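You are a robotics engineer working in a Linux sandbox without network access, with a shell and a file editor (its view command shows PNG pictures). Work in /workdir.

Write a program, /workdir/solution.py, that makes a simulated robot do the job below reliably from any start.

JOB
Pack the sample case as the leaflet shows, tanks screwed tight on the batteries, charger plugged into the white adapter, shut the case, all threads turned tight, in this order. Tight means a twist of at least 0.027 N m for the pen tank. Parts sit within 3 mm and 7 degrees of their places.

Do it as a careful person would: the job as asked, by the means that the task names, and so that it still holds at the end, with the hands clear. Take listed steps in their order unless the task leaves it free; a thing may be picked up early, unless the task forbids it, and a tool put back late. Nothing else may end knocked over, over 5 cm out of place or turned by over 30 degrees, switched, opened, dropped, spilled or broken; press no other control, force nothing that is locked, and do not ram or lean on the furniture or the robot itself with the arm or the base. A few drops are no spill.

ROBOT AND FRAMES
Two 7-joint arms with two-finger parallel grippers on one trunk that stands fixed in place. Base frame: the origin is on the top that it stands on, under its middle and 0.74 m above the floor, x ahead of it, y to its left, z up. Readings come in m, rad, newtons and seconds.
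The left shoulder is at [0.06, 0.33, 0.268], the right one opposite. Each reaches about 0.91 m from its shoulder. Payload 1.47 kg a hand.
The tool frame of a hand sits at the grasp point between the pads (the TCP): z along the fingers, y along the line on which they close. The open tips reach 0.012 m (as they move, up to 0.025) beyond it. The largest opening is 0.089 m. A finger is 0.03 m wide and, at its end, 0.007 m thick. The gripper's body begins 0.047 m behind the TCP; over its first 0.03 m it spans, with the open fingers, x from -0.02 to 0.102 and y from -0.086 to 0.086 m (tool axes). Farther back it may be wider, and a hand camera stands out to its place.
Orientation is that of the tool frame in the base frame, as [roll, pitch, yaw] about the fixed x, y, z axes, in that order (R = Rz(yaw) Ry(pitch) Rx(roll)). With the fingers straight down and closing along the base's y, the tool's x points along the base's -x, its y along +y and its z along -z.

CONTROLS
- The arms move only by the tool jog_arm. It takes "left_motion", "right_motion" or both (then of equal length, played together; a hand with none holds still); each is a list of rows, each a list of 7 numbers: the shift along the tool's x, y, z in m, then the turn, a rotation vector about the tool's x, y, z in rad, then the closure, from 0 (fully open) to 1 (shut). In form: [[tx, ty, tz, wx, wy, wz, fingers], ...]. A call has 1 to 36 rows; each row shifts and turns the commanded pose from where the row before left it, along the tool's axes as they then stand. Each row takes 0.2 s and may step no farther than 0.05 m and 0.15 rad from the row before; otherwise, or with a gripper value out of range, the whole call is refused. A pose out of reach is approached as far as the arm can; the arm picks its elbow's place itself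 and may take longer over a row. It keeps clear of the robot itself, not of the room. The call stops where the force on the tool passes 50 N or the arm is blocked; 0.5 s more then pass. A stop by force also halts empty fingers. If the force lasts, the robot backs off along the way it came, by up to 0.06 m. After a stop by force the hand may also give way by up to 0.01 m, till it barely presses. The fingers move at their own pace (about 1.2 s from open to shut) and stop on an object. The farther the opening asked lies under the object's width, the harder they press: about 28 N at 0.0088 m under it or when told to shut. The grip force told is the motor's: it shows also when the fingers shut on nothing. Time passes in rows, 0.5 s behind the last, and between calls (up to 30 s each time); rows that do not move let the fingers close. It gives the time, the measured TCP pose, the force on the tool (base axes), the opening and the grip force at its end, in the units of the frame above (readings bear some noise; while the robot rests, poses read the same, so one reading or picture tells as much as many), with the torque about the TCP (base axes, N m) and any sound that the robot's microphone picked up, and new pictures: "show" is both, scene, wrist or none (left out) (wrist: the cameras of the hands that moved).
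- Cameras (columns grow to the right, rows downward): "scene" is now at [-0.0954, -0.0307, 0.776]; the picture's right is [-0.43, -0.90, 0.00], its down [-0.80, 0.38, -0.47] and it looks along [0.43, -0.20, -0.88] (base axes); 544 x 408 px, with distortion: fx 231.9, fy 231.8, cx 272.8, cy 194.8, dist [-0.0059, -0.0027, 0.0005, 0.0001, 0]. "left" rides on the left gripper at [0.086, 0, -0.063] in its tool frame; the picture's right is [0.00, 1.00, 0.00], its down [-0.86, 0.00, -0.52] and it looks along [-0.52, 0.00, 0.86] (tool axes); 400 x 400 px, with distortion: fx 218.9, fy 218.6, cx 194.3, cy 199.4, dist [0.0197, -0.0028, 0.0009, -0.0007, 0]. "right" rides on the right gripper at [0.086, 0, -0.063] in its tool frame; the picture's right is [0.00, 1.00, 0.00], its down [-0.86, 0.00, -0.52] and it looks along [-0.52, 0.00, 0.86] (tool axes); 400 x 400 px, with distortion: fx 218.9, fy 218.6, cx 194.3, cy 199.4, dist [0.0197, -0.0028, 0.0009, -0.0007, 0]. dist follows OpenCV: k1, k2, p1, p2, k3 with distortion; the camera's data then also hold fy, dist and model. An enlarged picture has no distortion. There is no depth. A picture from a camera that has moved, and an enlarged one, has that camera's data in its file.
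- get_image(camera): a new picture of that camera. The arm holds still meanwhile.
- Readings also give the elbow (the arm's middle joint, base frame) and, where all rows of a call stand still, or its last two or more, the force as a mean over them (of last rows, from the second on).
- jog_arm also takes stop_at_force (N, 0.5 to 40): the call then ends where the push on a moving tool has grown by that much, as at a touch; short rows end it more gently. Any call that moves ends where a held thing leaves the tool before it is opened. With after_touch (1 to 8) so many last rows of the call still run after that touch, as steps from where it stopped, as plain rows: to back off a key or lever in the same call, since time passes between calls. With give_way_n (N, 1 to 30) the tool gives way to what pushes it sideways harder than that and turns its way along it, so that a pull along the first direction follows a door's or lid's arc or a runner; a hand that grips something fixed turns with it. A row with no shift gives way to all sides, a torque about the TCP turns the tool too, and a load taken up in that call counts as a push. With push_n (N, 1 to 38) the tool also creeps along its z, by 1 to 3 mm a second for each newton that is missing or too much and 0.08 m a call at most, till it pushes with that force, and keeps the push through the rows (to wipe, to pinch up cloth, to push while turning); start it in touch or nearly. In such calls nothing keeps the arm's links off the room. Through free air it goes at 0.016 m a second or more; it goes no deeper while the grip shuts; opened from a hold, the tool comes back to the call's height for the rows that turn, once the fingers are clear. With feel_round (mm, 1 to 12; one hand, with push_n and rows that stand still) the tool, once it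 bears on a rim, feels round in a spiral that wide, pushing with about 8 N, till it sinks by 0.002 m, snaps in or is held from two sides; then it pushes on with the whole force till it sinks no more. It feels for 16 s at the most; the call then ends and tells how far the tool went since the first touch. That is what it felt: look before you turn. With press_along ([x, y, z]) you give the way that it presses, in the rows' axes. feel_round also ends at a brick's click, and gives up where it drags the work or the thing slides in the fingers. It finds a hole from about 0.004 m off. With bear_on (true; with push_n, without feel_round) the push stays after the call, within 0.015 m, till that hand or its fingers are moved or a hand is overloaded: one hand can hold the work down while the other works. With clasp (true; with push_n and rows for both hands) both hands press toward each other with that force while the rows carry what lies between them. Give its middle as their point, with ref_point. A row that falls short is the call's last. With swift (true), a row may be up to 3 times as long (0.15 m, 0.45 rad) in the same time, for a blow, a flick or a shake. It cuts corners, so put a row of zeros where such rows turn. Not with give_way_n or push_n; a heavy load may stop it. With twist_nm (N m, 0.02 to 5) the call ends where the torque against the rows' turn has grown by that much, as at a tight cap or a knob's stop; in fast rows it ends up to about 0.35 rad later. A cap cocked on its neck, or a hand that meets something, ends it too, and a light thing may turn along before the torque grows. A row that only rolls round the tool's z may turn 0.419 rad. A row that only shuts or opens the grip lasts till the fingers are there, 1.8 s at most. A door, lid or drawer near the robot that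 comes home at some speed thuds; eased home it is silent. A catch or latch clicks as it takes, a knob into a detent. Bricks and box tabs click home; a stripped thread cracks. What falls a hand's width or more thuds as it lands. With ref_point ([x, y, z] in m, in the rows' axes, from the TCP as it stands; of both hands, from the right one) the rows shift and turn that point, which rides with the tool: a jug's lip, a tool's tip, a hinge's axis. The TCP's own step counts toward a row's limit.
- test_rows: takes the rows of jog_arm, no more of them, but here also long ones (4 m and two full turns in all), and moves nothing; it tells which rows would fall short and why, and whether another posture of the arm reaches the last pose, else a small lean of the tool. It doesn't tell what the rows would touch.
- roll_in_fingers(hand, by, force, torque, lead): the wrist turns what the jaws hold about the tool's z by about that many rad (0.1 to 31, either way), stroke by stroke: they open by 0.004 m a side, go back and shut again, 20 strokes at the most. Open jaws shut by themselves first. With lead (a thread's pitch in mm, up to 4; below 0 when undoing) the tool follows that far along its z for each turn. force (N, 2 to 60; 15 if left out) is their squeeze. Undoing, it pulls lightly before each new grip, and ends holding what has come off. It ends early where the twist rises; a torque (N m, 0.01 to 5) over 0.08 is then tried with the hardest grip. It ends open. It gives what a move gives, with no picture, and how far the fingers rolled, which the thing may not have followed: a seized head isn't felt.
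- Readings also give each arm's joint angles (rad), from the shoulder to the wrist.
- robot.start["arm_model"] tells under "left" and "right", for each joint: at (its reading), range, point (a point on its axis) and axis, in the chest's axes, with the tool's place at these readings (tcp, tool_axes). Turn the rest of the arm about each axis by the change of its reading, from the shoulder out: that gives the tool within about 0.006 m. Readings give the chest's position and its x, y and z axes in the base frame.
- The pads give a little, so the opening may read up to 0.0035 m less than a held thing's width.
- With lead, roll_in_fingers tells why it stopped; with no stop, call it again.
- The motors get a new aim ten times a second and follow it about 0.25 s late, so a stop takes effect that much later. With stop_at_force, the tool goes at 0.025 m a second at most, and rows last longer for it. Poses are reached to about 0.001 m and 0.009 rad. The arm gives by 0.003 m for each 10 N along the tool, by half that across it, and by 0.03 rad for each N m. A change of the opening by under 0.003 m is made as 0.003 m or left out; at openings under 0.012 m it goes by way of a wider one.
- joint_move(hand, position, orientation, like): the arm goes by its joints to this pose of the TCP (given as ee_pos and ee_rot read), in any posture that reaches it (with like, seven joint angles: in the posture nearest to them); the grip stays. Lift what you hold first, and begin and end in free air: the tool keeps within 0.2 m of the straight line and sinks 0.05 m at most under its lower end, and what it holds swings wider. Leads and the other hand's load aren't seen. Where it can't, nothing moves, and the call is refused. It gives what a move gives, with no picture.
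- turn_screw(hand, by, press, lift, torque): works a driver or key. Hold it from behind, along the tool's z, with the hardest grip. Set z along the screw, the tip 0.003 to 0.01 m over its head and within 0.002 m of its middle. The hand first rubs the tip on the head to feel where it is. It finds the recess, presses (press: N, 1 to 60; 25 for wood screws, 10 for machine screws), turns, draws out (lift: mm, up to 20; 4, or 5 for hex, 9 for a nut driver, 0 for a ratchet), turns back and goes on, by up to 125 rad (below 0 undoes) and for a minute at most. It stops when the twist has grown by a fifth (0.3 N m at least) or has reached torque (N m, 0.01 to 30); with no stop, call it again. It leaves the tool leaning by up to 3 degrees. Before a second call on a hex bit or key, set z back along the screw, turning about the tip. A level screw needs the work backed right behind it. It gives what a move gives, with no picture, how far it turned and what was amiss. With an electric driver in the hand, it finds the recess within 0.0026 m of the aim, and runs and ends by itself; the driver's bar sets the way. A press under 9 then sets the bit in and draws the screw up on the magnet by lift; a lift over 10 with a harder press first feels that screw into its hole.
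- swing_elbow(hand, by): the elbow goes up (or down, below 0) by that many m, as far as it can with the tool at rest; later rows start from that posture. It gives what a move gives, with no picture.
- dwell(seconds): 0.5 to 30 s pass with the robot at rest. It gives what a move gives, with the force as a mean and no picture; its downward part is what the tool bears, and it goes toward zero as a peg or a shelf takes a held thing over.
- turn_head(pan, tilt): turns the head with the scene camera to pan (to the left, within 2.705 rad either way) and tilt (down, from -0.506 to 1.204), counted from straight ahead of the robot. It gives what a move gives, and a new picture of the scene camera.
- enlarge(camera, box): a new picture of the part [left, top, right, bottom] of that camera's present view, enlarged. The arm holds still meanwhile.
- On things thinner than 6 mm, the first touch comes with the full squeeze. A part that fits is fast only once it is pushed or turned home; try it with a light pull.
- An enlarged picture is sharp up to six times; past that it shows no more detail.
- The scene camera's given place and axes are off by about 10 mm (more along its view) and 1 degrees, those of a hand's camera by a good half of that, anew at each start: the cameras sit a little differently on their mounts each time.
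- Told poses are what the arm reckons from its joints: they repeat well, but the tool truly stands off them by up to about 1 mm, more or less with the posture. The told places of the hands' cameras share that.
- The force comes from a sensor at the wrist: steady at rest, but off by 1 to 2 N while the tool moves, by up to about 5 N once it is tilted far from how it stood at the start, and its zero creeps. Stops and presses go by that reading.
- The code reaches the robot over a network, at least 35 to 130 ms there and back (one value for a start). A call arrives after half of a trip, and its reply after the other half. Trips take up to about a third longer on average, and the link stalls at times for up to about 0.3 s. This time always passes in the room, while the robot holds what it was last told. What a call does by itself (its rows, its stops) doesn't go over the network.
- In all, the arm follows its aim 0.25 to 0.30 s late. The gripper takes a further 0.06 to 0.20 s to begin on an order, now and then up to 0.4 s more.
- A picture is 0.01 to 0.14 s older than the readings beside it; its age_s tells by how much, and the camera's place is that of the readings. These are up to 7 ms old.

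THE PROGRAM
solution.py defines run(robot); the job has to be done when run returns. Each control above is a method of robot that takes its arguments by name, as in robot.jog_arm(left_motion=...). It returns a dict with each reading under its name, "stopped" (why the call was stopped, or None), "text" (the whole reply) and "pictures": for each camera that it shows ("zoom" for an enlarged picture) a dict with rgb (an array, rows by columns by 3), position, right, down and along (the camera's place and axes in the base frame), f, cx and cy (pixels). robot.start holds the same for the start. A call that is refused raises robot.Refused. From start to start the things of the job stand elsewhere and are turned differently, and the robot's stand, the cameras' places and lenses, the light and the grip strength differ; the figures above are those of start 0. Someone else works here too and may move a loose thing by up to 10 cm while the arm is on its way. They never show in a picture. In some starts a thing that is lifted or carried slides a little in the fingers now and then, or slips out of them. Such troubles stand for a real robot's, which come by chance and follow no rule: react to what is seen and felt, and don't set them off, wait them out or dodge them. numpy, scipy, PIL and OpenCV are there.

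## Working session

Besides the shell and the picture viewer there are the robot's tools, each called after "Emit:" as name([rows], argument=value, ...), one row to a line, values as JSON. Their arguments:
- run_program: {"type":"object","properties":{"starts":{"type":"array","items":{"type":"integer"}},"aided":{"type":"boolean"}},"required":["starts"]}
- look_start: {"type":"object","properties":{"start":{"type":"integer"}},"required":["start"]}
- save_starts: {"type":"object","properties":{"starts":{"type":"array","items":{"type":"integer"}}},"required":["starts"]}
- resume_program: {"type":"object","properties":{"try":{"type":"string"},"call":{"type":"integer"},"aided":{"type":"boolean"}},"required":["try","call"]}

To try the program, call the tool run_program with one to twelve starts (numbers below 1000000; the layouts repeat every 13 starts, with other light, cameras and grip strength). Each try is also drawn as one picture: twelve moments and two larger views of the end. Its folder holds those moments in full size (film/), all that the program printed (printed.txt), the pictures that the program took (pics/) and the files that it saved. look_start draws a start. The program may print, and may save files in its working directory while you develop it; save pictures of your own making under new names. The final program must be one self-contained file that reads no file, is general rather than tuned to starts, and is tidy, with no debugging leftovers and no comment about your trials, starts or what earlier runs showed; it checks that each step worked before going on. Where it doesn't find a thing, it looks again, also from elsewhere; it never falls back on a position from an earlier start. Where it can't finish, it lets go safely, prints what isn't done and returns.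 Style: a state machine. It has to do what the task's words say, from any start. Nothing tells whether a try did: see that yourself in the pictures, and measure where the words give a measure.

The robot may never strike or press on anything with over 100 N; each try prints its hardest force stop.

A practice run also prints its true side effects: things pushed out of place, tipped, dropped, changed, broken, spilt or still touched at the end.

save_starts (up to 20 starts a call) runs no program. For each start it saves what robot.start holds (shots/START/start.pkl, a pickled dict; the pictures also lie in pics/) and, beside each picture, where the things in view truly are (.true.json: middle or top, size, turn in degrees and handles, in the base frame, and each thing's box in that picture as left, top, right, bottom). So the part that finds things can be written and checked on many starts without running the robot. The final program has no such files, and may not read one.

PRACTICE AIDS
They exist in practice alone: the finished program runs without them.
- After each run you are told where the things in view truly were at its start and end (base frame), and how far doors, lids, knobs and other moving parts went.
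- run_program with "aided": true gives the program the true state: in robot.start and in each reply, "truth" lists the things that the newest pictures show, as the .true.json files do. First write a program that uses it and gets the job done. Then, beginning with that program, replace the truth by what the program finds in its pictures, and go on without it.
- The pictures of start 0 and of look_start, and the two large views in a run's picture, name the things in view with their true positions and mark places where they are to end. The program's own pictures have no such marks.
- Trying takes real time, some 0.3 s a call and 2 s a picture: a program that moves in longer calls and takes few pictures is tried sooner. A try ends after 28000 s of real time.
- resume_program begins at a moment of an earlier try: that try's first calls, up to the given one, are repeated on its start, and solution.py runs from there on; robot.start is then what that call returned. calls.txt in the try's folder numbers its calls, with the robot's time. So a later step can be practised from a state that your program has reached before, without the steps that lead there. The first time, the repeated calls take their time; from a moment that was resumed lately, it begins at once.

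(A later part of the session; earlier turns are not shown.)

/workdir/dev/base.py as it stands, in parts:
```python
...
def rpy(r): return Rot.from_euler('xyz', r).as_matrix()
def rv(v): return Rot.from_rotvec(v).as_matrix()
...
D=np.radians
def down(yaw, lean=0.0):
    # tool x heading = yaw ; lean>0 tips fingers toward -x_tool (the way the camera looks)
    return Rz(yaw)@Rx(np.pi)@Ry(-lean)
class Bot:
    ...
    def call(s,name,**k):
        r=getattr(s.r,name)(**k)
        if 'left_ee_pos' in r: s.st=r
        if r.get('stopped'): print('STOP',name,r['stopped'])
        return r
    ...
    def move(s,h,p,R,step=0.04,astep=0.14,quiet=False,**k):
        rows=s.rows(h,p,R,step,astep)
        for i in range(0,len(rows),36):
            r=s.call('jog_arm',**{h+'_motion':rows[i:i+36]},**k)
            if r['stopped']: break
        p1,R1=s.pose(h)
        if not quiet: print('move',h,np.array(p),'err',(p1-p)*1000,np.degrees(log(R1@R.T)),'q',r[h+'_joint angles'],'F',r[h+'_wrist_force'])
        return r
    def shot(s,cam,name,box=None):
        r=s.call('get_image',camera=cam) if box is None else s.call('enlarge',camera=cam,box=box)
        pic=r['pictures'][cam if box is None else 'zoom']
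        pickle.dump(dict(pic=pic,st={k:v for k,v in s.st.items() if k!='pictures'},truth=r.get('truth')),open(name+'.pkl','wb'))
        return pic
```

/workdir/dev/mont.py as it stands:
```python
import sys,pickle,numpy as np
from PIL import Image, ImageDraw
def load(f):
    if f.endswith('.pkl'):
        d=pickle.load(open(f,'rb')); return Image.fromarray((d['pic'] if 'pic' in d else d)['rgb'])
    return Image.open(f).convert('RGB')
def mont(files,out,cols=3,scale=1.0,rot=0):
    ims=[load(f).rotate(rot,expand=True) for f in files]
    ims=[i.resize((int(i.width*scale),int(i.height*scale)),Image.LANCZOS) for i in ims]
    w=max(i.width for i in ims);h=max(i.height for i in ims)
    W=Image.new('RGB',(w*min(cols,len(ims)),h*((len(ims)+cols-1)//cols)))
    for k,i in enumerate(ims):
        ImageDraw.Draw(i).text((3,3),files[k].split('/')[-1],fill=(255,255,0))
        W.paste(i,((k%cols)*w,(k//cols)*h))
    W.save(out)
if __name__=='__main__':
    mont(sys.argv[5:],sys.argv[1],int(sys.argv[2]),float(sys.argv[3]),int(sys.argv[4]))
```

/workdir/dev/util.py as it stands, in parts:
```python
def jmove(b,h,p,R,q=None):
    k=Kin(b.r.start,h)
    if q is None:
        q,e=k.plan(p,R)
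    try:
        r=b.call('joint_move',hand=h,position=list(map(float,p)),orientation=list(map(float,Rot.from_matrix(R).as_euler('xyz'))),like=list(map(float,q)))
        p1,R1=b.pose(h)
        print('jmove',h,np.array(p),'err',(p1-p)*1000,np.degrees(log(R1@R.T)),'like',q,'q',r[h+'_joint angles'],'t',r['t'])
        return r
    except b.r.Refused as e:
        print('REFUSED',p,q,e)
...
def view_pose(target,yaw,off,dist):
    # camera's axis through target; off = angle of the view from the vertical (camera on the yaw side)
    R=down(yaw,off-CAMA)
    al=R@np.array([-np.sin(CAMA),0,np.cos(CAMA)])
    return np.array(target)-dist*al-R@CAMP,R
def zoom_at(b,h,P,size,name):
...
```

View /workdir/pics/m1.png

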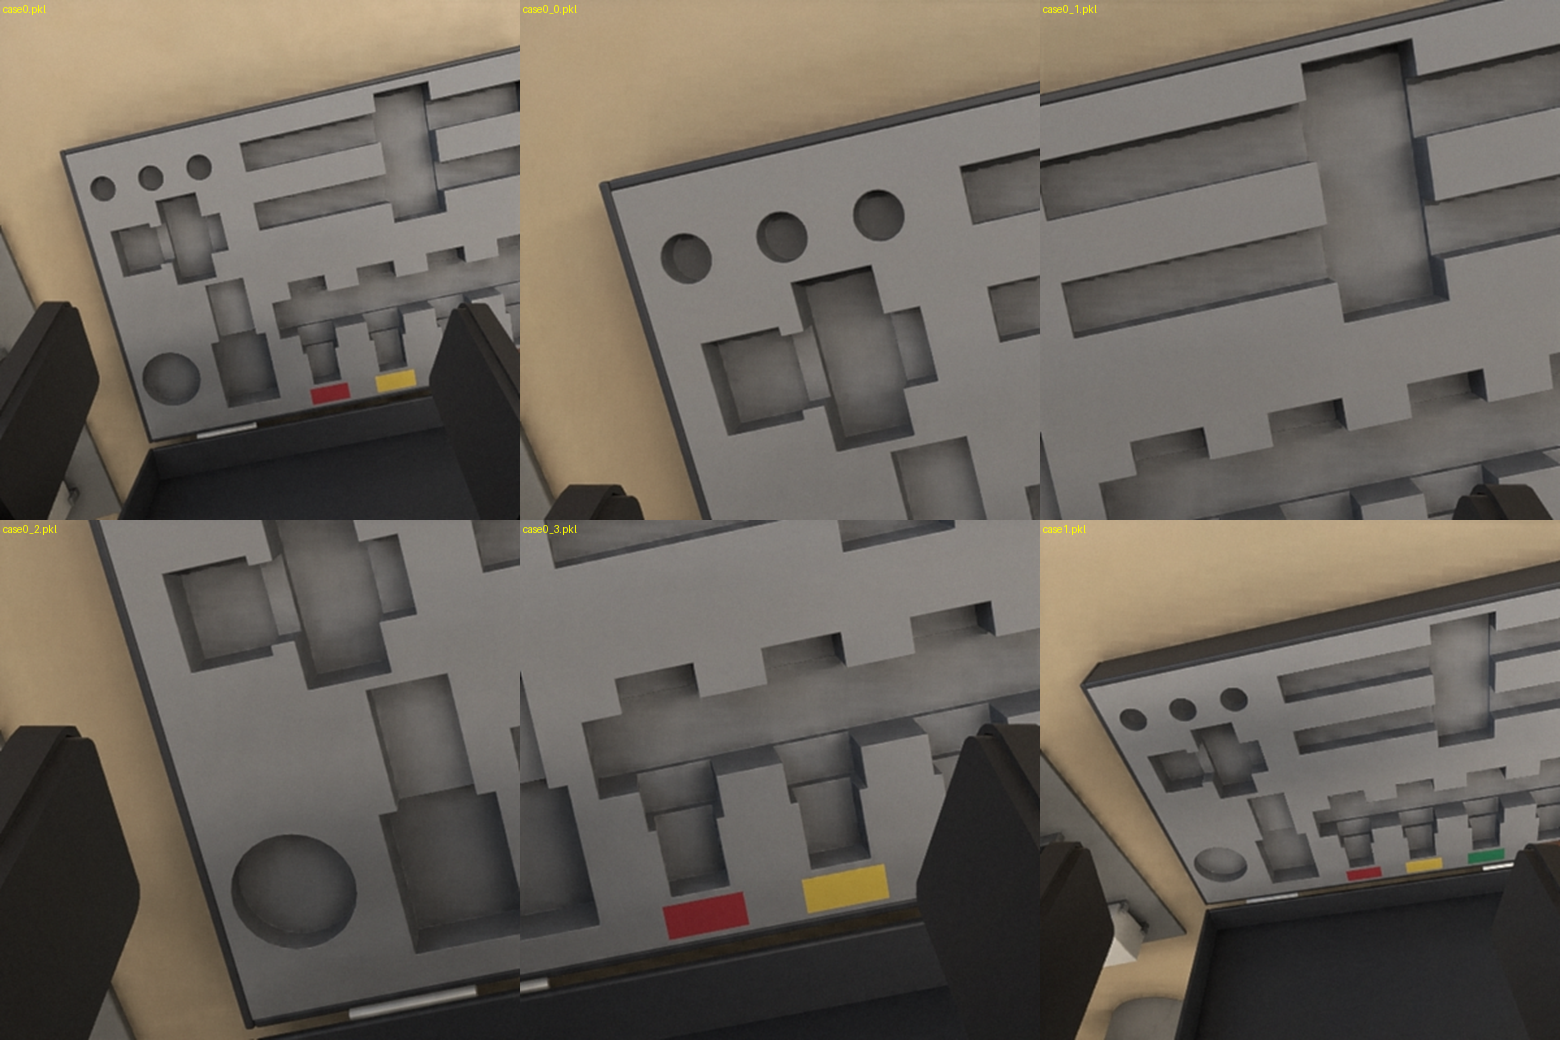

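```bash
cd /workdir; cat > dev/vis0.py <<'EOF'
import cv2, pickle, numpy as np
def projd(pic,P):
    d=np.asarray(P,float)-pic['position']
    z=d@pic['along']; x=(d@pic['right'])/z; y=(d@pic['down'])/z
    if 'dist' in pic:
        k1,k2,p1,p2,k3=pic['dist']; r2=x*x+y*y; g=1+k1*r2+k2*r2*r2
        x,y=x*g+2*p1*x*y+p2*(r2+2*x*x), y*g+p1*(r2+2*y*y)+2*p2*x*y
    return np.stack([pic['cx']+pic['f']*x,pic['cy']+pic.get('fy',pic['f'])*y],-1)
def rect(pic,o,yaw,xr,yr,res):
    # picture up = +x, picture left = +y
    xs=np.arange(xr[1],xr[0],-res); ys=np.arange(yr[1],yr[0],-res)
    X,Y=np.meshgrid(xs,ys,indexing='ij')
    c,s=np.cos(yaw),np.sin(yaw)
    P=np.stack([o[0]+c*X-s*Y,o[1]+s*X+c*Y,o[2]+0*X],-1)
    uv=projd(pic,P).astype(np.float32)
    return cv2.remap(pic['rgb'],uv[...,0],uv[...,1],cv2.INTER_CUBIC)
def grid(im,xr,yr,res,step=0.01):
    im=im.copy()
    for x in np.arange(np.ceil(xr[0]/step),xr[1]/step)*step:
        r=int(round((xr[1]-x)/res)); im[max(0,min(r,len(im)-1)),::4]=(0,255,255); cv2.putText(im,f'{x*1000:.0f}',(0,r),0,0.4,(255,255,0))
    for y in np.arange(np.ceil(yr[0]/step),yr[1]/step)*step:
        r=int(round((yr[1]-y)/res)); im[::4,max(0,min(r,im.shape[1]-1))]=(0,255,255); cv2.putText(im,f'{y*1000:.0f}',(r,12),0,0.4,(255,255,0))
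    return im
def L(f): return pickle.load(open(f,'rb'))
EOF
cat > /tmp/t.py <<'EOF'
exec(open('dev/base.py').read()); exec(open('dev/vis0.py').read())
from PIL import Image
pic=L('runs/005_start0/case.pkl')['pic']
xr=(-.1,.1);yr=(-.14,.14)
im=rect(pic,[0.294,-0.224,0.025],D(-15),xr,yr,0.0002)
Image.fromarray(grid(im,xr,yr,0.0002)).save('pics/m1.png')
EOF
python3 /tmp/t.py
```

```text
(no output)
```

View /workdir/pics/m1.png

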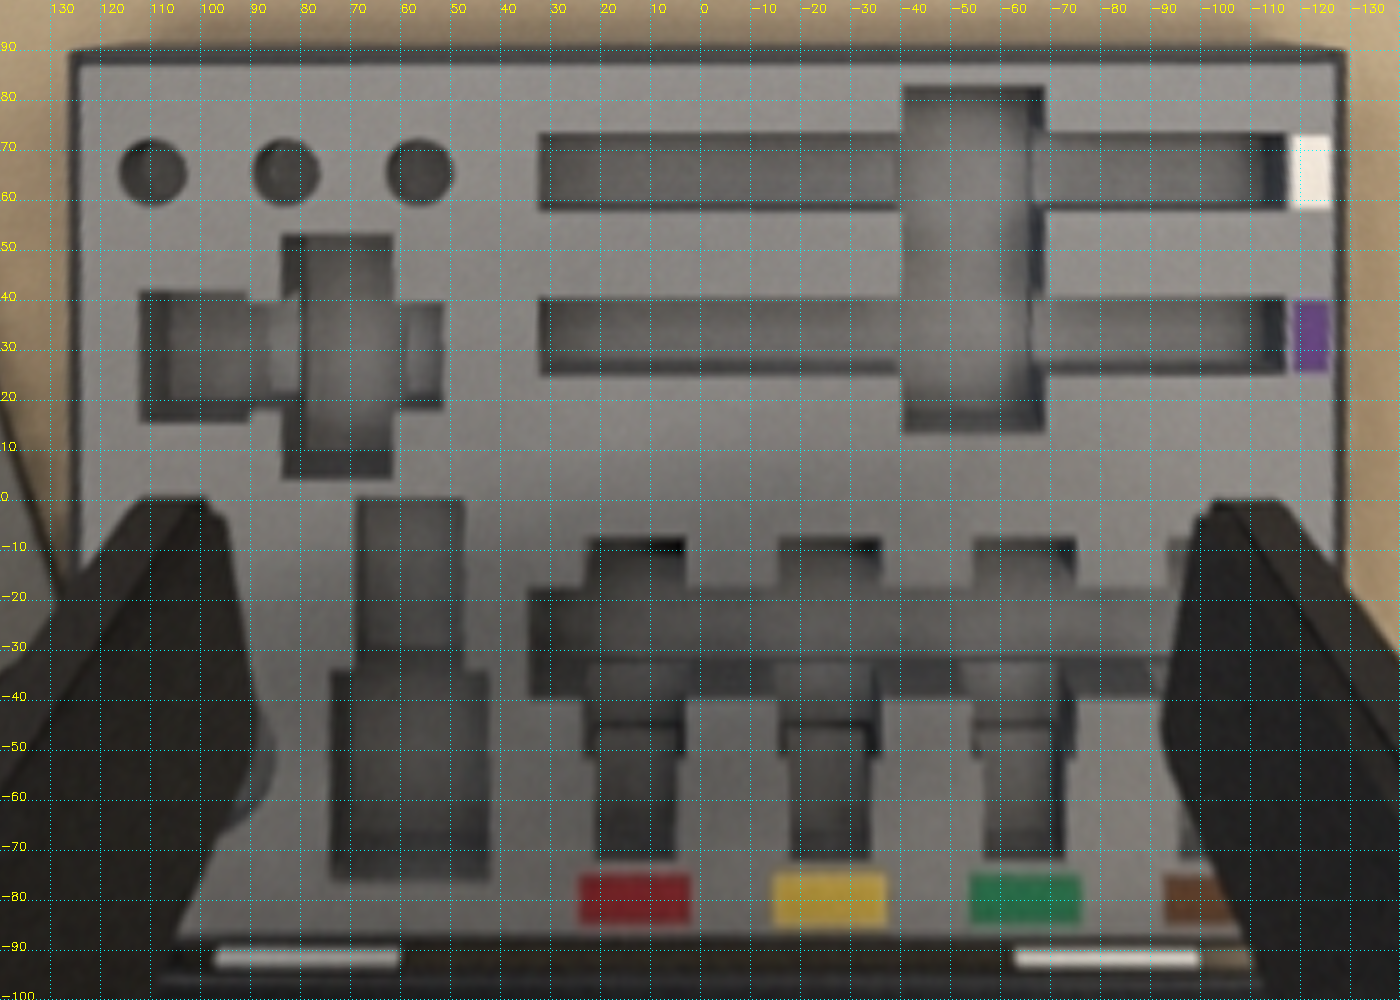

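```bash
cd /workdir && cat >> dev/util.py <<'EOF'
def setgrip(b,h,c):
    b.grip[h]=c
    r=b.call('jog_arm',**{h+'_motion':[[0,0,0,0,0,0,c]]})
    print('grip',h,c,r[h+'_grip_width'],r[h+'_finger_force'],r['t'])
    return r
EOF
cat > dev/e1.py <<'EOF'
def run(robot):
    b=Bot(robot)
    r=jmove(b,'right',[0.42,-0.25,0.3],down(D(0)))
    jmove(b,'left',[0.35,0.2,0.3],down(D(0)))
    T=np.array([0.42,-0.25,0.3])
    p,R=view_pose(T+[0,0,0.04],D(90),D(90),0.3)
    jmove(b,'left',p,R)
    b.shot('left','a0')
    zoom_at(b,'left',T+[0,0,0.06],0.26,'a1')
    setgrip(b,'right',0.84)
    zoom_at(b,'left',T+[0,0,0.01],0.09,'a2')
    b.move('right',T,down(D(90)))
    zoom_at(b,'left',T+[0,0,0.06],0.26,'a3')
    b.move('right',T,down(D(0)))
    b.move('right',T,down(D(-90)))
    zoom_at(b,'left',T+[0,0,0.06],0.26,'a4')
    zoom_at(b,'left',T+[0,0,0.01],0.09,'a5')
    b.move('right',T,down(D(0)))
    p,R=view_pose([0.25,-0.3,0.3],D(70),D(85),0.55)
    b.move('left',p,R)
    b.shot('left','b0')
    b.move('right',[0.4,-0.3,0.1],down(D(0)))
    b.shot('left','b1')
    b.move('right',[0.4,-0.3,0.3],down(D(0)))
    b.move('right',[0.3,-0.6,0.2],down(D(0)))
    b.shot('left','b2')
    b.move('left',[0.45,0.2,0.3],down(D(0),D(55)))
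    b.shot('left','b3')
    b.shot('scene','b4')
    b.move('left',[0.25,0.3,0.15],down(D(0)))
    for c in [0,0.25,0.5,0.65,0.84,1.0]:
        setgrip(b,'left',c)
        b.shot('left',f'f{c}',[0,0,400,400])
EOF
cat dev/base.py dev/kin.py dev/util.py dev/e1.py > solution.py
```

```text
(no output)
```

Emit:
run_program(starts=[0])

```text
start 0: the program ran to its end; ended at 48 s after 37 calls; force stops 0; side effects: none; picture: runs/007_start0/film.png
truly, at the start (base frame, m): sample case middle [0.294, -0.224, 0.013], turned 75.0 degrees; white pen battery middle [0.31, -0.514, 0.02], turned -157.0 degrees; purple pen battery middle [0.264, -0.534, 0.02], turned -157.0 degrees; cherry sample bottle middle [0.162, -0.579, 0.02], turned -67.0 degrees; white mains adapter middle [0.178, -0.044, 0.02], turned 93.0 degrees; car adapter middle [0.168, 0.054, 0.02], turned -177.0 degrees; seal tin middle [0.321, 0.093, 0.014], turned 93.0 degrees; pen tank middle [0.372, -0.016, 0.02], turned -177.0 degrees; pen tank middle [0.322, -0.018, 0.02], turned -177.0 degrees; plug-in charger middle [0.252, -0.04, 0.02], turned 93.0 degrees; parts board middle [0.264, 0.035, 0.009], turned 93.0 degrees; sample case lid middle [0.179, -0.194, 0.113], turned to 98.0 degrees (shut 0.0, open 100.0)
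truly, at the end (base frame, m): sample case middle [0.294, -0.224, 0.013], turned 75.0 degrees; white pen battery middle [0.31, -0.514, 0.02], turned -157.0 degrees; purple pen battery middle [0.264, -0.534, 0.02], turned -157.0 degrees; tobacco sample bottle middle [0.182, -0.625, 0.02], turned -67.0 degrees; menthol sample bottle middle [0.143, -0.533, 0.02], turned -67.0 degrees; vanilla sample bottle middle [0.202, -0.671, 0.02], turned -67.0 degrees; cherry sample bottle middle [0.162, -0.579, 0.02], turned -67.0 degrees; white mains adapter middle [0.178, -0.044, 0.02], turned 93.0 degrees; car adapter middle [0.168, 0.054, 0.02], turned -177.0 degrees; spare coil middle [0.236, 0.034, 0.02], turned 93.0 degrees; spare coil middle [0.234, 0.074, 0.02], turned 93.0 degrees; spare coil middle [0.232, 0.114, 0.02], turned 93.0 degrees; seal tin middle [0.321, 0.093, 0.014], turned 93.0 degrees; pen tank middle [0.372, -0.016, 0.02], turned -177.0 degrees; pen tank middle [0.322, -0.018, 0.02], turned -177.0 degrees; plug-in charger middle [0.252, -0.04, 0.02], turned 93.0 degrees
truly, parts that move: sample case lid turns from 0 (shut) to 100 (open) degrees: 98 at the start, 98 to 98 on the way, 98 at the end
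jmove right [ 0.42 -0.25  0.3 ] err [ 0.3 -0.1 -0.1] [ 0.0913 -0.0001 -0.1146] like [ 0.2186 -0.3732  0.      2.204   0.0001  1.3107  0.2185] q [0.216, -0.374, 0.0, 2.204, 0.002, 1.311, 0.22] t 4.1
jmove left [0.35 0.2  0.3 ] err [-0.3 -0.1  0.4] [-0.206  -0.1144 -0.1148] like [ 0.4214 -0.5527 -0.      2.3405 -0.      1.354   0.4214] q [0.4, -0.557, 0.016, 2.344, 0.012, 1.351, 0.407] t 8.1
jmove left [ 0.42   -0.0483  0.3811] err [ 0.1    -0.1535  0.1543] [ 0.0282  0.1358 -0.3283] like [ 0.5391 -0.2309 -0.      2.1717  1.1576  0.9316  1.4927] q [0.529, -0.227, 0.007, 2.168, 1.157, 0.942, 1.492] t 10.3
grip right 0.84 0.014 0.0 12.6
move right [ 0.42 -0.25  0.3 ] err [ 0.3 -0.4 -0.6] [0.1146 0.0913 0.0118] q [0.456, -0.38, -0.201, 2.204, -0.075, 1.314, -1.283] F [0.0, -0.3, -0.1]
move right [ 0.42 -0.25  0.3 ] err [ 0.   0.8 -0.4] [0.0233 0.     0.    ] q [0.197, -0.374, 0.019, 2.206, 0.007, 1.311, 0.213] F [0.3, 0.2, -0.1]
move right [ 0.42 -0.25  0.3 ] err [ 0.1 -1.  -0.2] [-0.2292  0.0338  0.1029] q [-0.063, -0.387, 0.236, 2.204, 0.087, 1.314, 1.702] F [-0.2, 0.2, 0.0]
move right [ 0.42 -0.25  0.3 ] err [ 0.2  0.5 -0.3] [-0.0232 -0.1146  0.1146] q [0.183, -0.374, 0.031, 2.206, 0.01, 1.309, 0.208] F [-0.1, 0.1, -0.1]
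move left [0.4027 0.1194 0.3804] err [-0.7603 -0.0306 -0.0533] [ 0.1266 -0.0244  0.2745] q [0.363, -0.234, -0.278, 2.068, 0.838, 1.592, 1.215] F [-0.3, 0.1, 0.0]
move right [ 0.4 -0.3  0.1] err [-0.3 -0.2  0.6] [ 0.0913 -0.0001 -0.1146] q [0.129, -0.211, -0.042, 2.674, -0.012, 0.679, 0.099] F [-0.1, -0.4, 0.0]
move right [ 0.4 -0.3  0.3] err [ 0.1  0.6 -0.4] [-0.0341 -0.1146 -0.1146] q [0.155, -0.471, -0.054, 2.283, -0.024, 1.328, 0.117] F [0.1, 0.1, 0.0]
move right [ 0.3 -0.6  0.2] err [ 1.8 -0.2 -0.2] [-0.0338 -0.1146  0.1146] q [-0.122, -0.422, -0.665, 2.45, -0.295, 1.051, -0.595] F [-0.1, -0.1, 0.2]
move left [0.45 0.2  0.3 ] err [0.6 0.2 0.3] [-0.2167  0.0037  0.424 ] q [0.333, 0.62, -0.225, 1.11, 0.295, 2.374, 0.194] F [-0.2, -0.2, -0.1]
STOP jog_arm stopped in row 7 (left hand): the arm was blocked (forearm on something outside); the commanded pose is now the measured one
move left [0.25 0.3  0.15] err [ 57.9 -28.8  40. ] [ 0.7216 17.0122 -0.8864] q [0.3, -0.457, -0.096, 2.555, 0.009, 1.333, 0.202] F [-0.7, -0.1, -0.3]
grip left 0 0.0887 0.0 40.8
grip left 0.25 0.0668 0.1 42.2
grip left 0.5 0.0448 0.1 43.8
grip left 0.65 0.0308 0.1 45.2
grip left 0.84 0.014 0.0 46.6
grip left 1.0 0.0 23.0 48.0
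```

```bash
cd /workdir; R=$(ls -d runs/* | tail -1); python3 dev/mont.py pics/m1.png 3 1.3 180 $R/a{0,1,2,3,4,5}.pkl $R/b{0,2,3}.pkl; grep -v ^move $R/printed.txt | cut -c1-200
```

```text
jmove right [ 0.42 -0.25  0.3 ] err [ 0.3 -0.1 -0.1] [ 0.0913 -0.0001 -0.1146] like [ 0.2186 -0.3732  0.      2.204   0.0001  1.3107  0.2185] q [0.216, -0.374, 0.0, 2.204, 0.002, 1.311, 0.22] t 4.1
jmove left [0.35 0.2  0.3 ] err [-0.3 -0.1  0.4] [-0.206  -0.1144 -0.1148] like [ 0.4214 -0.5527 -0.      2.3405 -0.      1.354   0.4214] q [0.4, -0.557, 0.016, 2.344, 0.012, 1.351, 0.407] t 8.1
jmove left [ 0.42   -0.0483  0.3811] err [ 0.1    -0.1535  0.1543] [ 0.0282  0.1358 -0.3283] like [ 0.5391 -0.2309 -0.      2.1717  1.1576  0.9316  1.4927] q [0.529, -0.227, 0.007, 2.168, 1.157, 0.942
grip right 0.84 0.014 0.0 12.6
STOP jog_arm stopped in row 7 (left hand): the arm was blocked (forearm on something outside); the commanded pose is now the measured one
grip left 0 0.0887 0.0 40.8
grip left 0.25 0.0668 0.1 42.2
grip left 0.5 0.0448 0.1 43.8
grip left 0.65 0.0308 0.1 45.2
grip left 0.84 0.014 0.0 46.6
grip left 1.0 0.0 23.0 48.0
```

View /workdir/pics/m1.png

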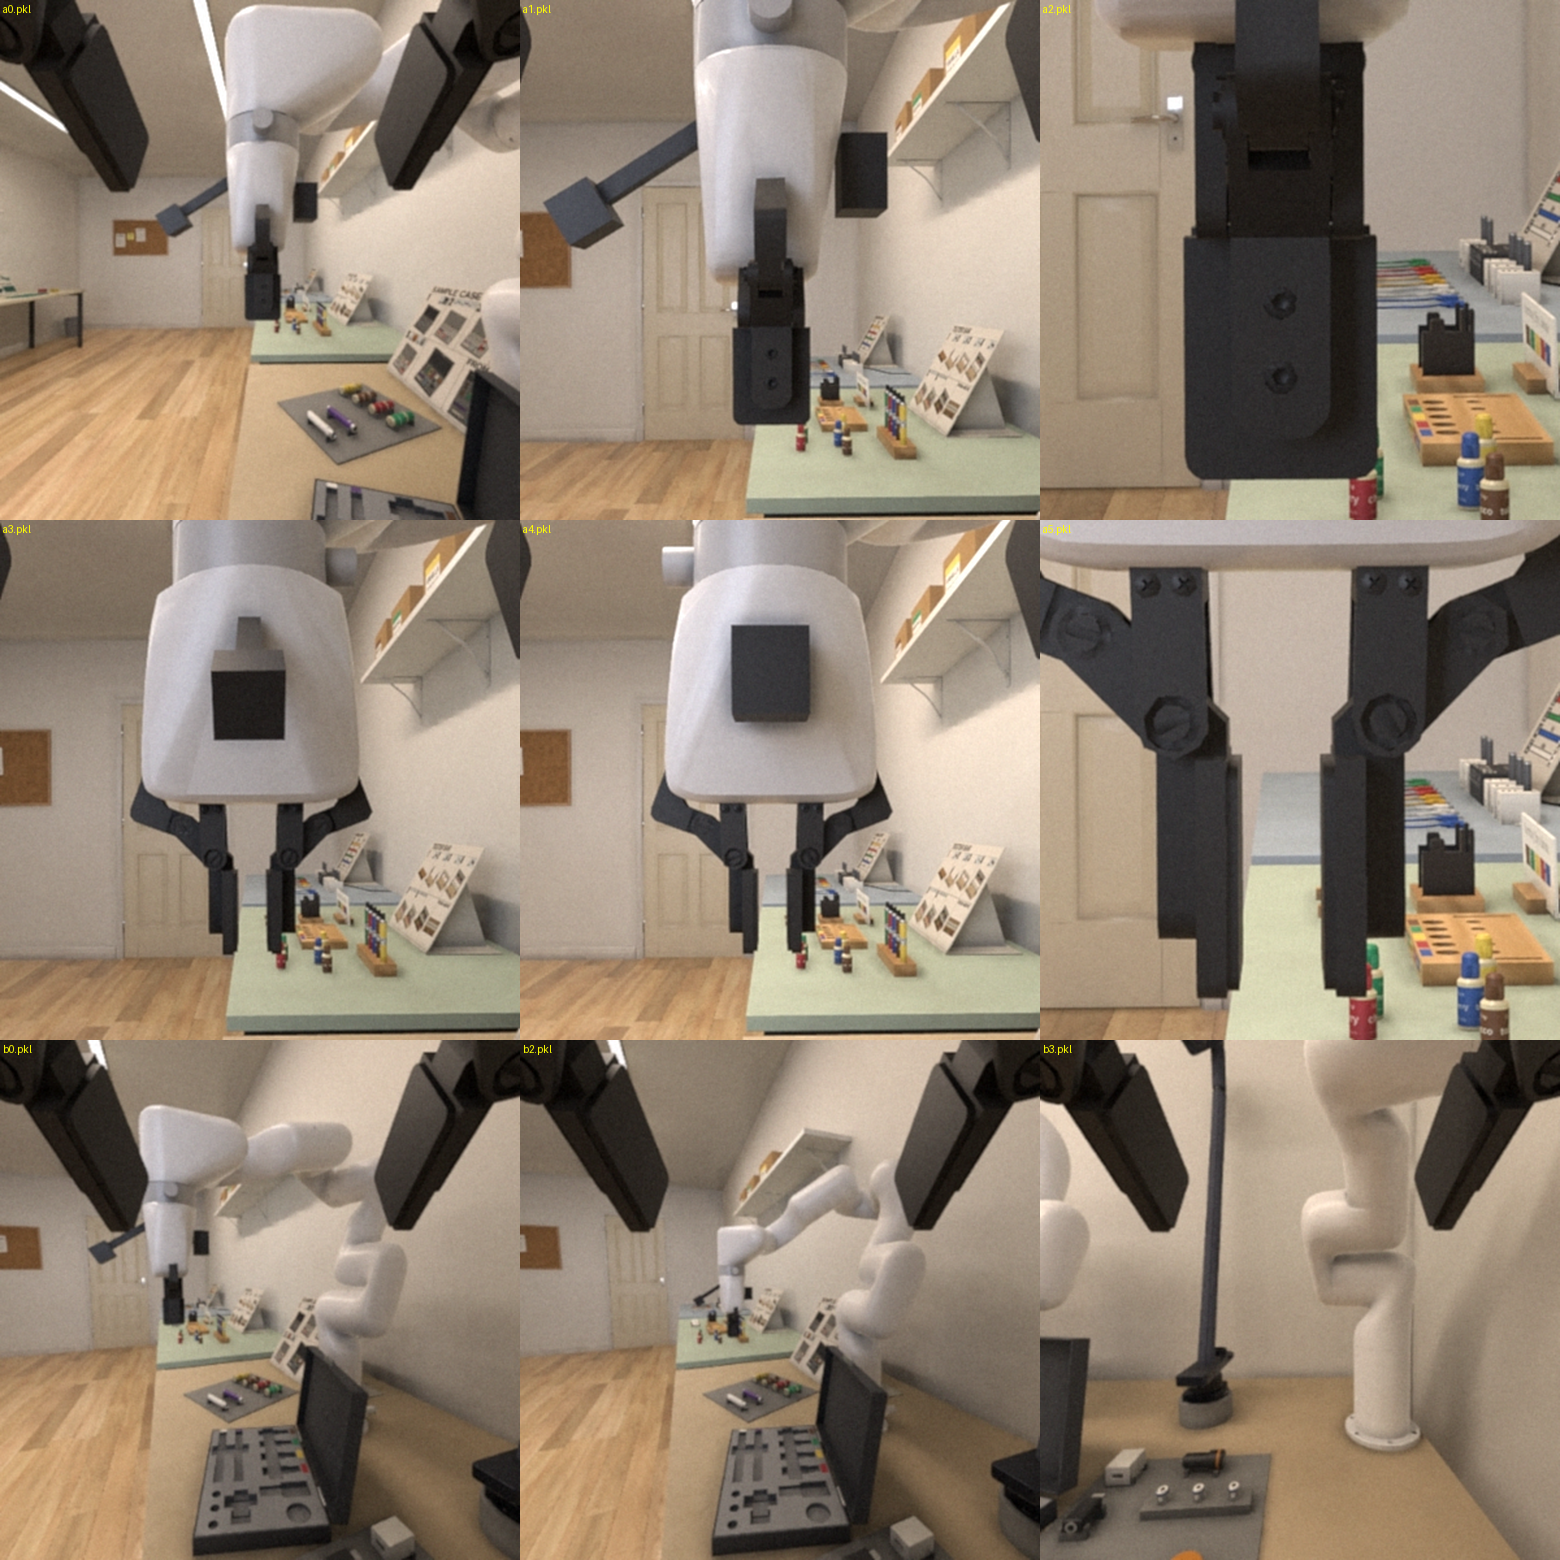

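```bash
cd /workdir; cat > /tmp/t.py <<'EOF'
exec(open('dev/base.py').read()); exec(open('dev/vis0.py').read())
from PIL import Image
out=[]
for s,z in [(0,0),(0,-0.74),(8,0),(8,-0.74)]:
    pic=L(f'shots/{s}/start.pkl')['pictures']['scene']
    xr=(-.5,.7) if z==0 else (0,1.8);yr=(-1.0,.7) if z==0 else (-1.2,1.35)
    res=0.0022 if z==0 else 0.0033
    im=rect(pic,[0,0,z],0,xr,yr,res)
    out.append(grid(im,xr,yr,res,0.1 if z==0 else 0.2)[:545,:772])
Image.fromarray(np.vstack([np.hstack(out[:2]),np.hstack(out[2:])])).save('pics/m1.png')
EOF
python3 /tmp/t.py; ls runs/007_start0/film; grep -n -B2 -A2 STOP runs/007_start0/printed.txt | cut -c1-220
```

```text
00_0s.png
01_8s.png
02_16s.png
03_16s.png
04_22s.png
05_27s.png
06_34s.png
07_37s.png
08_42s.png
09_42s.png
10_48s.png
11_48s.png
12-move right [ 0.3 -0.6  0.2] err [ 1.8 -0.2 -0.2] [-0.0338 -0.1146  0.1146] q [-0.122, -0.422, -0.665, 2.45, -0.295, 1.051, -0.595] F [-0.1, -0.1, 0.2]
13-move left [0.45 0.2  0.3 ] err [0.6 0.2 0.3] [-0.2167  0.0037  0.424 ] q [0.333, 0.62, -0.225, 1.11, 0.295, 2.374, 0.194] F [-0.2, -0.2, -0.1]
14:STOP jog_arm stopped in row 7 (left hand): the arm was blocked (forearm on something outside); the commanded pose is now the measured one
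15-move left [0.25 0.3  0.15] err [ 57.9 -28.8  40. ] [ 0.7216 17.0122 -0.8864] q [0.3, -0.457, -0.096, 2.555, 0.009, 1.333, 0.202] F [-0.7, -0.1, -0.3]
16-grip left 0 0.0887 0.0 40.8
```

View /workdir/pics/m1.png

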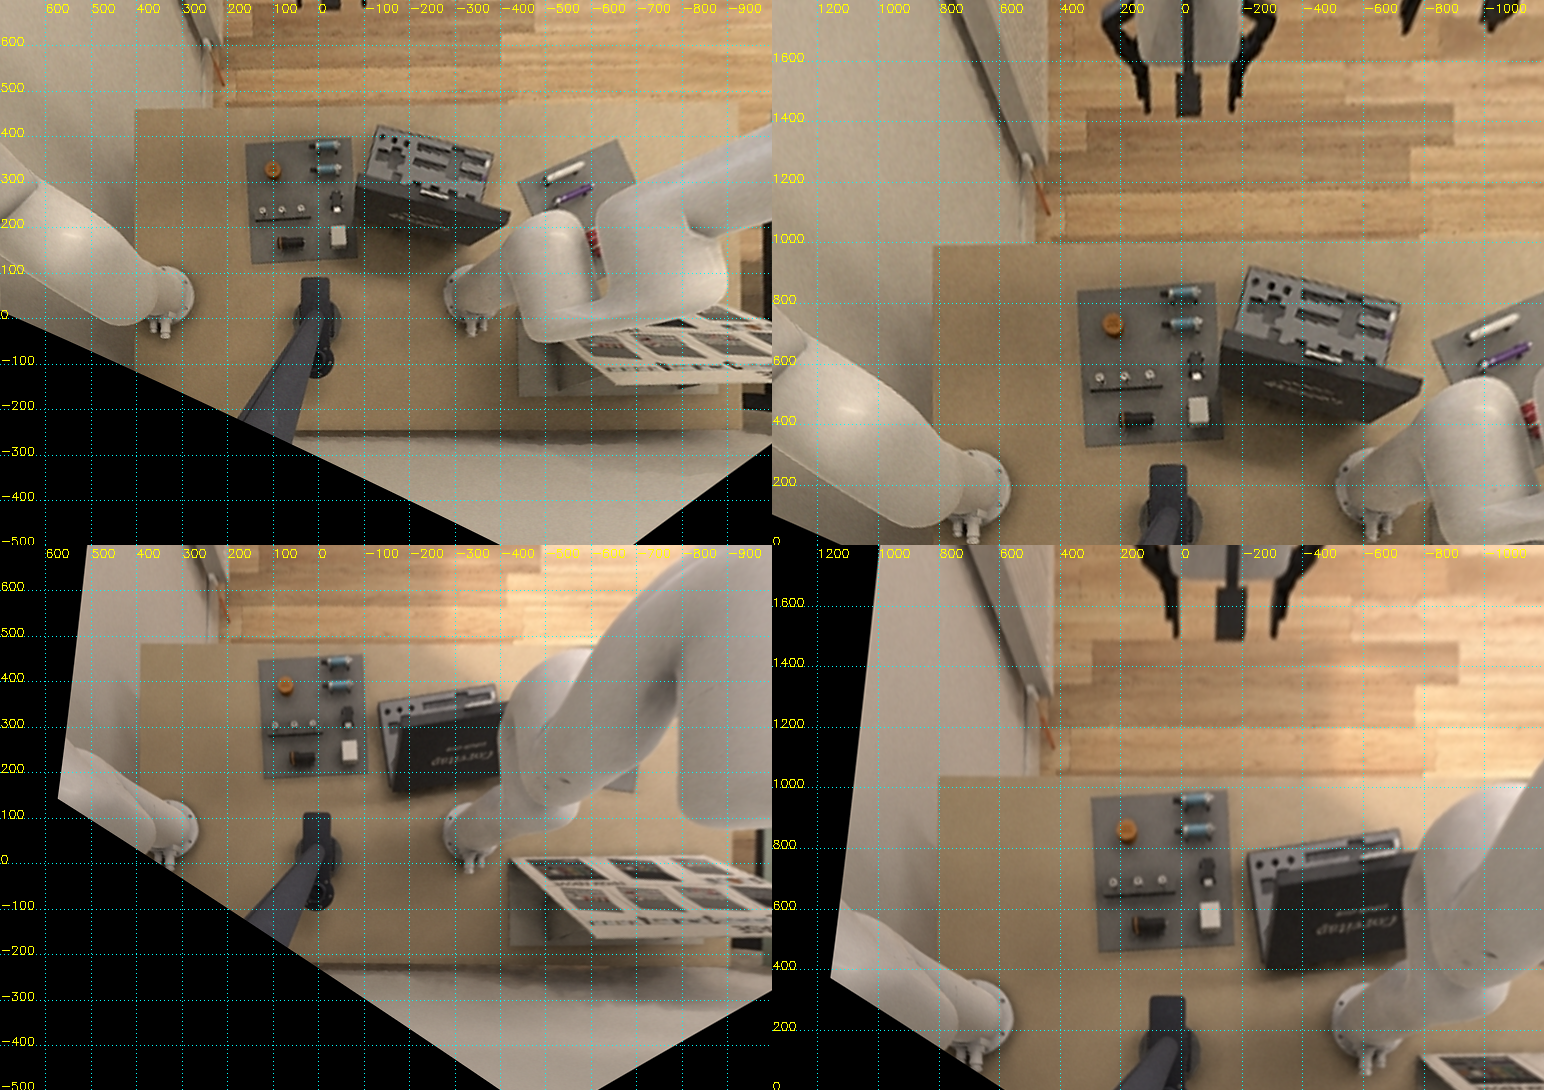

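```bash
cd /workdir; cat > /tmp/t.py <<'EOF'
exec(open('dev/base.py').read()); exec(open('dev/vis0.py').read())
from PIL import Image
PT=np.array([[0,0,.268],[0,0,.268],[0,0,.561],[.0525,0,.561],[-.025,0,.9035],[-.025,0,.9035],[-.101,0,1.0005]])
AX=np.array([[0,0,1],[0,1,0],[0,0,1],[0,1,0],[0,0,1],[0,1,0],[0,0,1.]])
S=[(0,0,0,.03,.064),(0,0,0,.09,.05),(0,0,0,.14,.05),
(1,0,0,.2,.05),(1,0,-.01,.268,.056),(1,0,.04,.268,.056),
(2,0,.09,.268,.055),(2,0,.095,.32,.048),(2,0,.085,.37,.05),(2,0,.04,.39,.055),(2,0,0,.40,.055),
(3,0,0,.47,.048),(3,.03,0,.53,.05),(3,.0525,0,.561,.05),(3,.0525,-.04,.561,.05),
(4,.0525,-.085,.561,.048),(4,.03,-.085,.62,.04),(4,0,-.06,.68,.045),(4,-.025,0,.71,.048),
(5,-.025,0,.77,.045),(5,-.025,0.02,.83,.04),(5,-.025,0.05,.9035,.045),
(6,-.025,-.02,.9035,.045),(6,-.065,-.01,.9,.045),(6,-.101,0,.89,.042),(6,-.101,0,.94,.042),(7,-.101,0,.99,.04),(7,-.101,0,1.04,.045)]
S=np.array(S)
def sph(q,h):
    R=np.eye(3);t=np.zeros(3);out=[S[S[:,0]==0,1:4]]
    for i in range(7):
        Ri=rv(AX[i]*q[i]); t=t+R@(PT[i]-Ri@PT[i]);R=R@Ri
        out.append(S[S[:,0]==i+1,1:4]@R.T+t)
    C=np.vstack(out)+[0.06,-0.33,0]
    if h=='left': C[:,1]*=-1
    return C
ims=[]
for f in ['runs/007_start0/b0.pkl','runs/007_start0/b2.pkl','runs/007_start0/b3.pkl','runs/007_start0/b4.pkl','shots/0/start.pkl','shots/8/start.pkl']:
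    d=L(f); pic=d['pic'] if 'pic' in d else d['pictures']['scene']; st=d.get('st',d)
    im=cv2.resize(pic['rgb'],None,fx=1.5,fy=1.5)
    for h in ['left','right']:
        C=sph(st[h+'_joint angles'],h); uv=projd(pic,C); z=(C-pic['position'])@pic['along']
        for k in range(len(C)):
            if z[k]>0.12: cv2.circle(im,(int(uv[k,0]*1.5),int(uv[k,1]*1.5)),int(1.5*pic['f']*S[k,4]/z[k]),[(255,0,0),(0,160,0),(0,0,255)][int(S[k,0])%3],1)
    ims.append(im[:600,:600] if im.shape[1]<700 else im[:600,216:816] if len(ims)>3 else im[:600,100:700])
Image.fromarray(np.vstack([np.hstack(ims[:3]),np.hstack(ims[3:])])).save('pics/m1.png')
EOF
python3 /tmp/t.py
```

```text
(no output)
```

View /workdir/pics/m1.png

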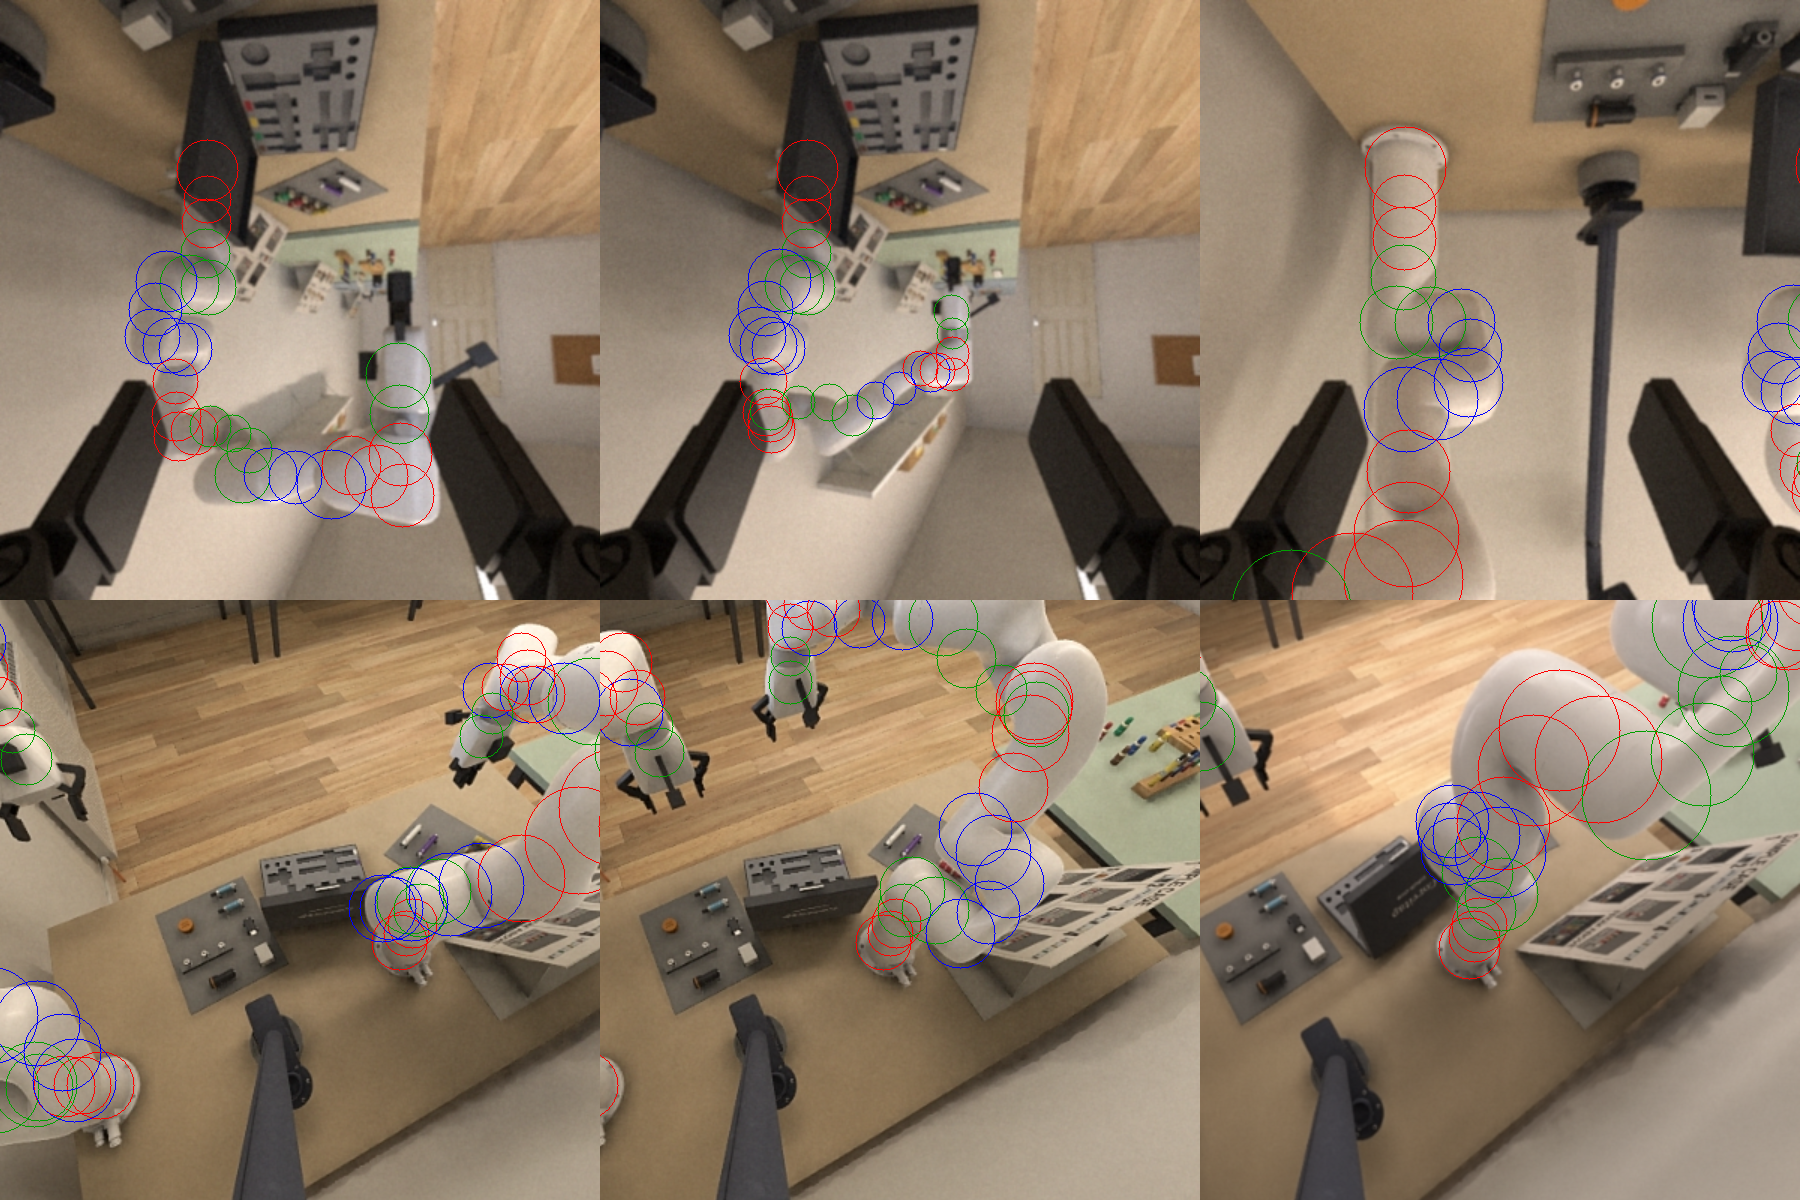

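```bash
cd /workdir
R=runs/007_start0; python3 dev/mont.py pics/m1.png 3 1.4 0 $R/f0.pkl $R/f0.5.pkl $R/f0.84.pkl;  cat > /tmp/t.py <<'EOF'
exec(open('dev/base.py').read()); exec(open('dev/vis0.py').read())
for s in range(0,13,3):
    d=L(f'shots/{s}/start.pkl')
    for h in ['left','right']:
        p=d['pictures'][h]; R=rpy(d[h+'_ee_rot'])
        print(s,h,R.T@(p['position']-d[h+'_ee_pos']),R.T@p['right'],R.T@p['along'],p['f'],p['cx'],p['cy'],p['dist'],p['rgb'].shape)
EOF
python3 /tmp/t.py
```

```text
0 left [ 0.0857  0.0003 -0.0634] [ 0.0003  1.     -0.0001] [-0.5161  0.0003  0.8565] 218.9 194.3 199.4 [ 0.0197 -0.0028  0.0009 -0.0007  0.    ] (400, 400, 3)
0 right [ 0.0872 -0.0001 -0.063 ] [0.0002 1.     0.0016] [-0.5158 -0.0013  0.8567] 218.9 194.3 199.4 [ 0.0197 -0.0028  0.0009 -0.0007  0.    ] (400, 400, 3)
3 left [ 0.0865  0.0008 -0.0633] [0.0014 1.     0.0009] [-0.517 -0.     0.856] 218.9 194.3 199.4 [ 0.0197 -0.0028  0.0009 -0.0007  0.    ] (400, 400, 3)
3 right [ 0.0859 -0.0009 -0.063 ] [0.0002 1.     0.0002] [-0.5169 -0.      0.856 ] 218.9 194.3 199.4 [ 0.0197 -0.0028  0.0009 -0.0007  0.    ] (400, 400, 3)
6 left [ 0.0868  0.0003 -0.0633] [0.002  1.     0.0016] [-0.516  -0.0003  0.8567] 218.9 194.3 199.4 [ 0.0197 -0.0028  0.0009 -0.0007  0.    ] (400, 400, 3)
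6 right [ 0.0858 -0.0004 -0.063 ] [0.0004 1.     0.0016] [-0.5163 -0.0011  0.8564] 218.9 194.3 199.4 [ 0.0197 -0.0028  0.0009 -0.0007  0.    ] (400, 400, 3)
9 left [ 0.0855  0.0006 -0.0635] [ 0.0022  1.     -0.0002] [-0.5166  0.0013  0.8562] 218.9 194.3 199.4 [ 0.0197 -0.0028  0.0009 -0.0007  0.    ] (400, 400, 3)
9 right [ 0.0873 -0.0004 -0.0626] [0.0013 1.     0.0006] [-0.5178  0.0001  0.8555] 218.9 194.3 199.4 [ 0.0197 -0.0028  0.0009 -0.0007  0.    ] (400, 400, 3)
12 left [ 0.0858 -0.0002 -0.0633] [0.0004 1.     0.0002] [-0.5171  0.      0.8559] 218.9 194.3 199.4 [ 0.0197 -0.0028  0.0009 -0.0007  0.    ] (400, 400, 3)
12 right [ 0.0866  0.0004 -0.0631] [-0.0001  1.     -0.0006] [-0.5175  0.0004  0.8557] 218.9 194.3 199.4 [ 0.0197 -0.0028  0.0009 -0.0007  0.    ] (400, 400, 3)
```

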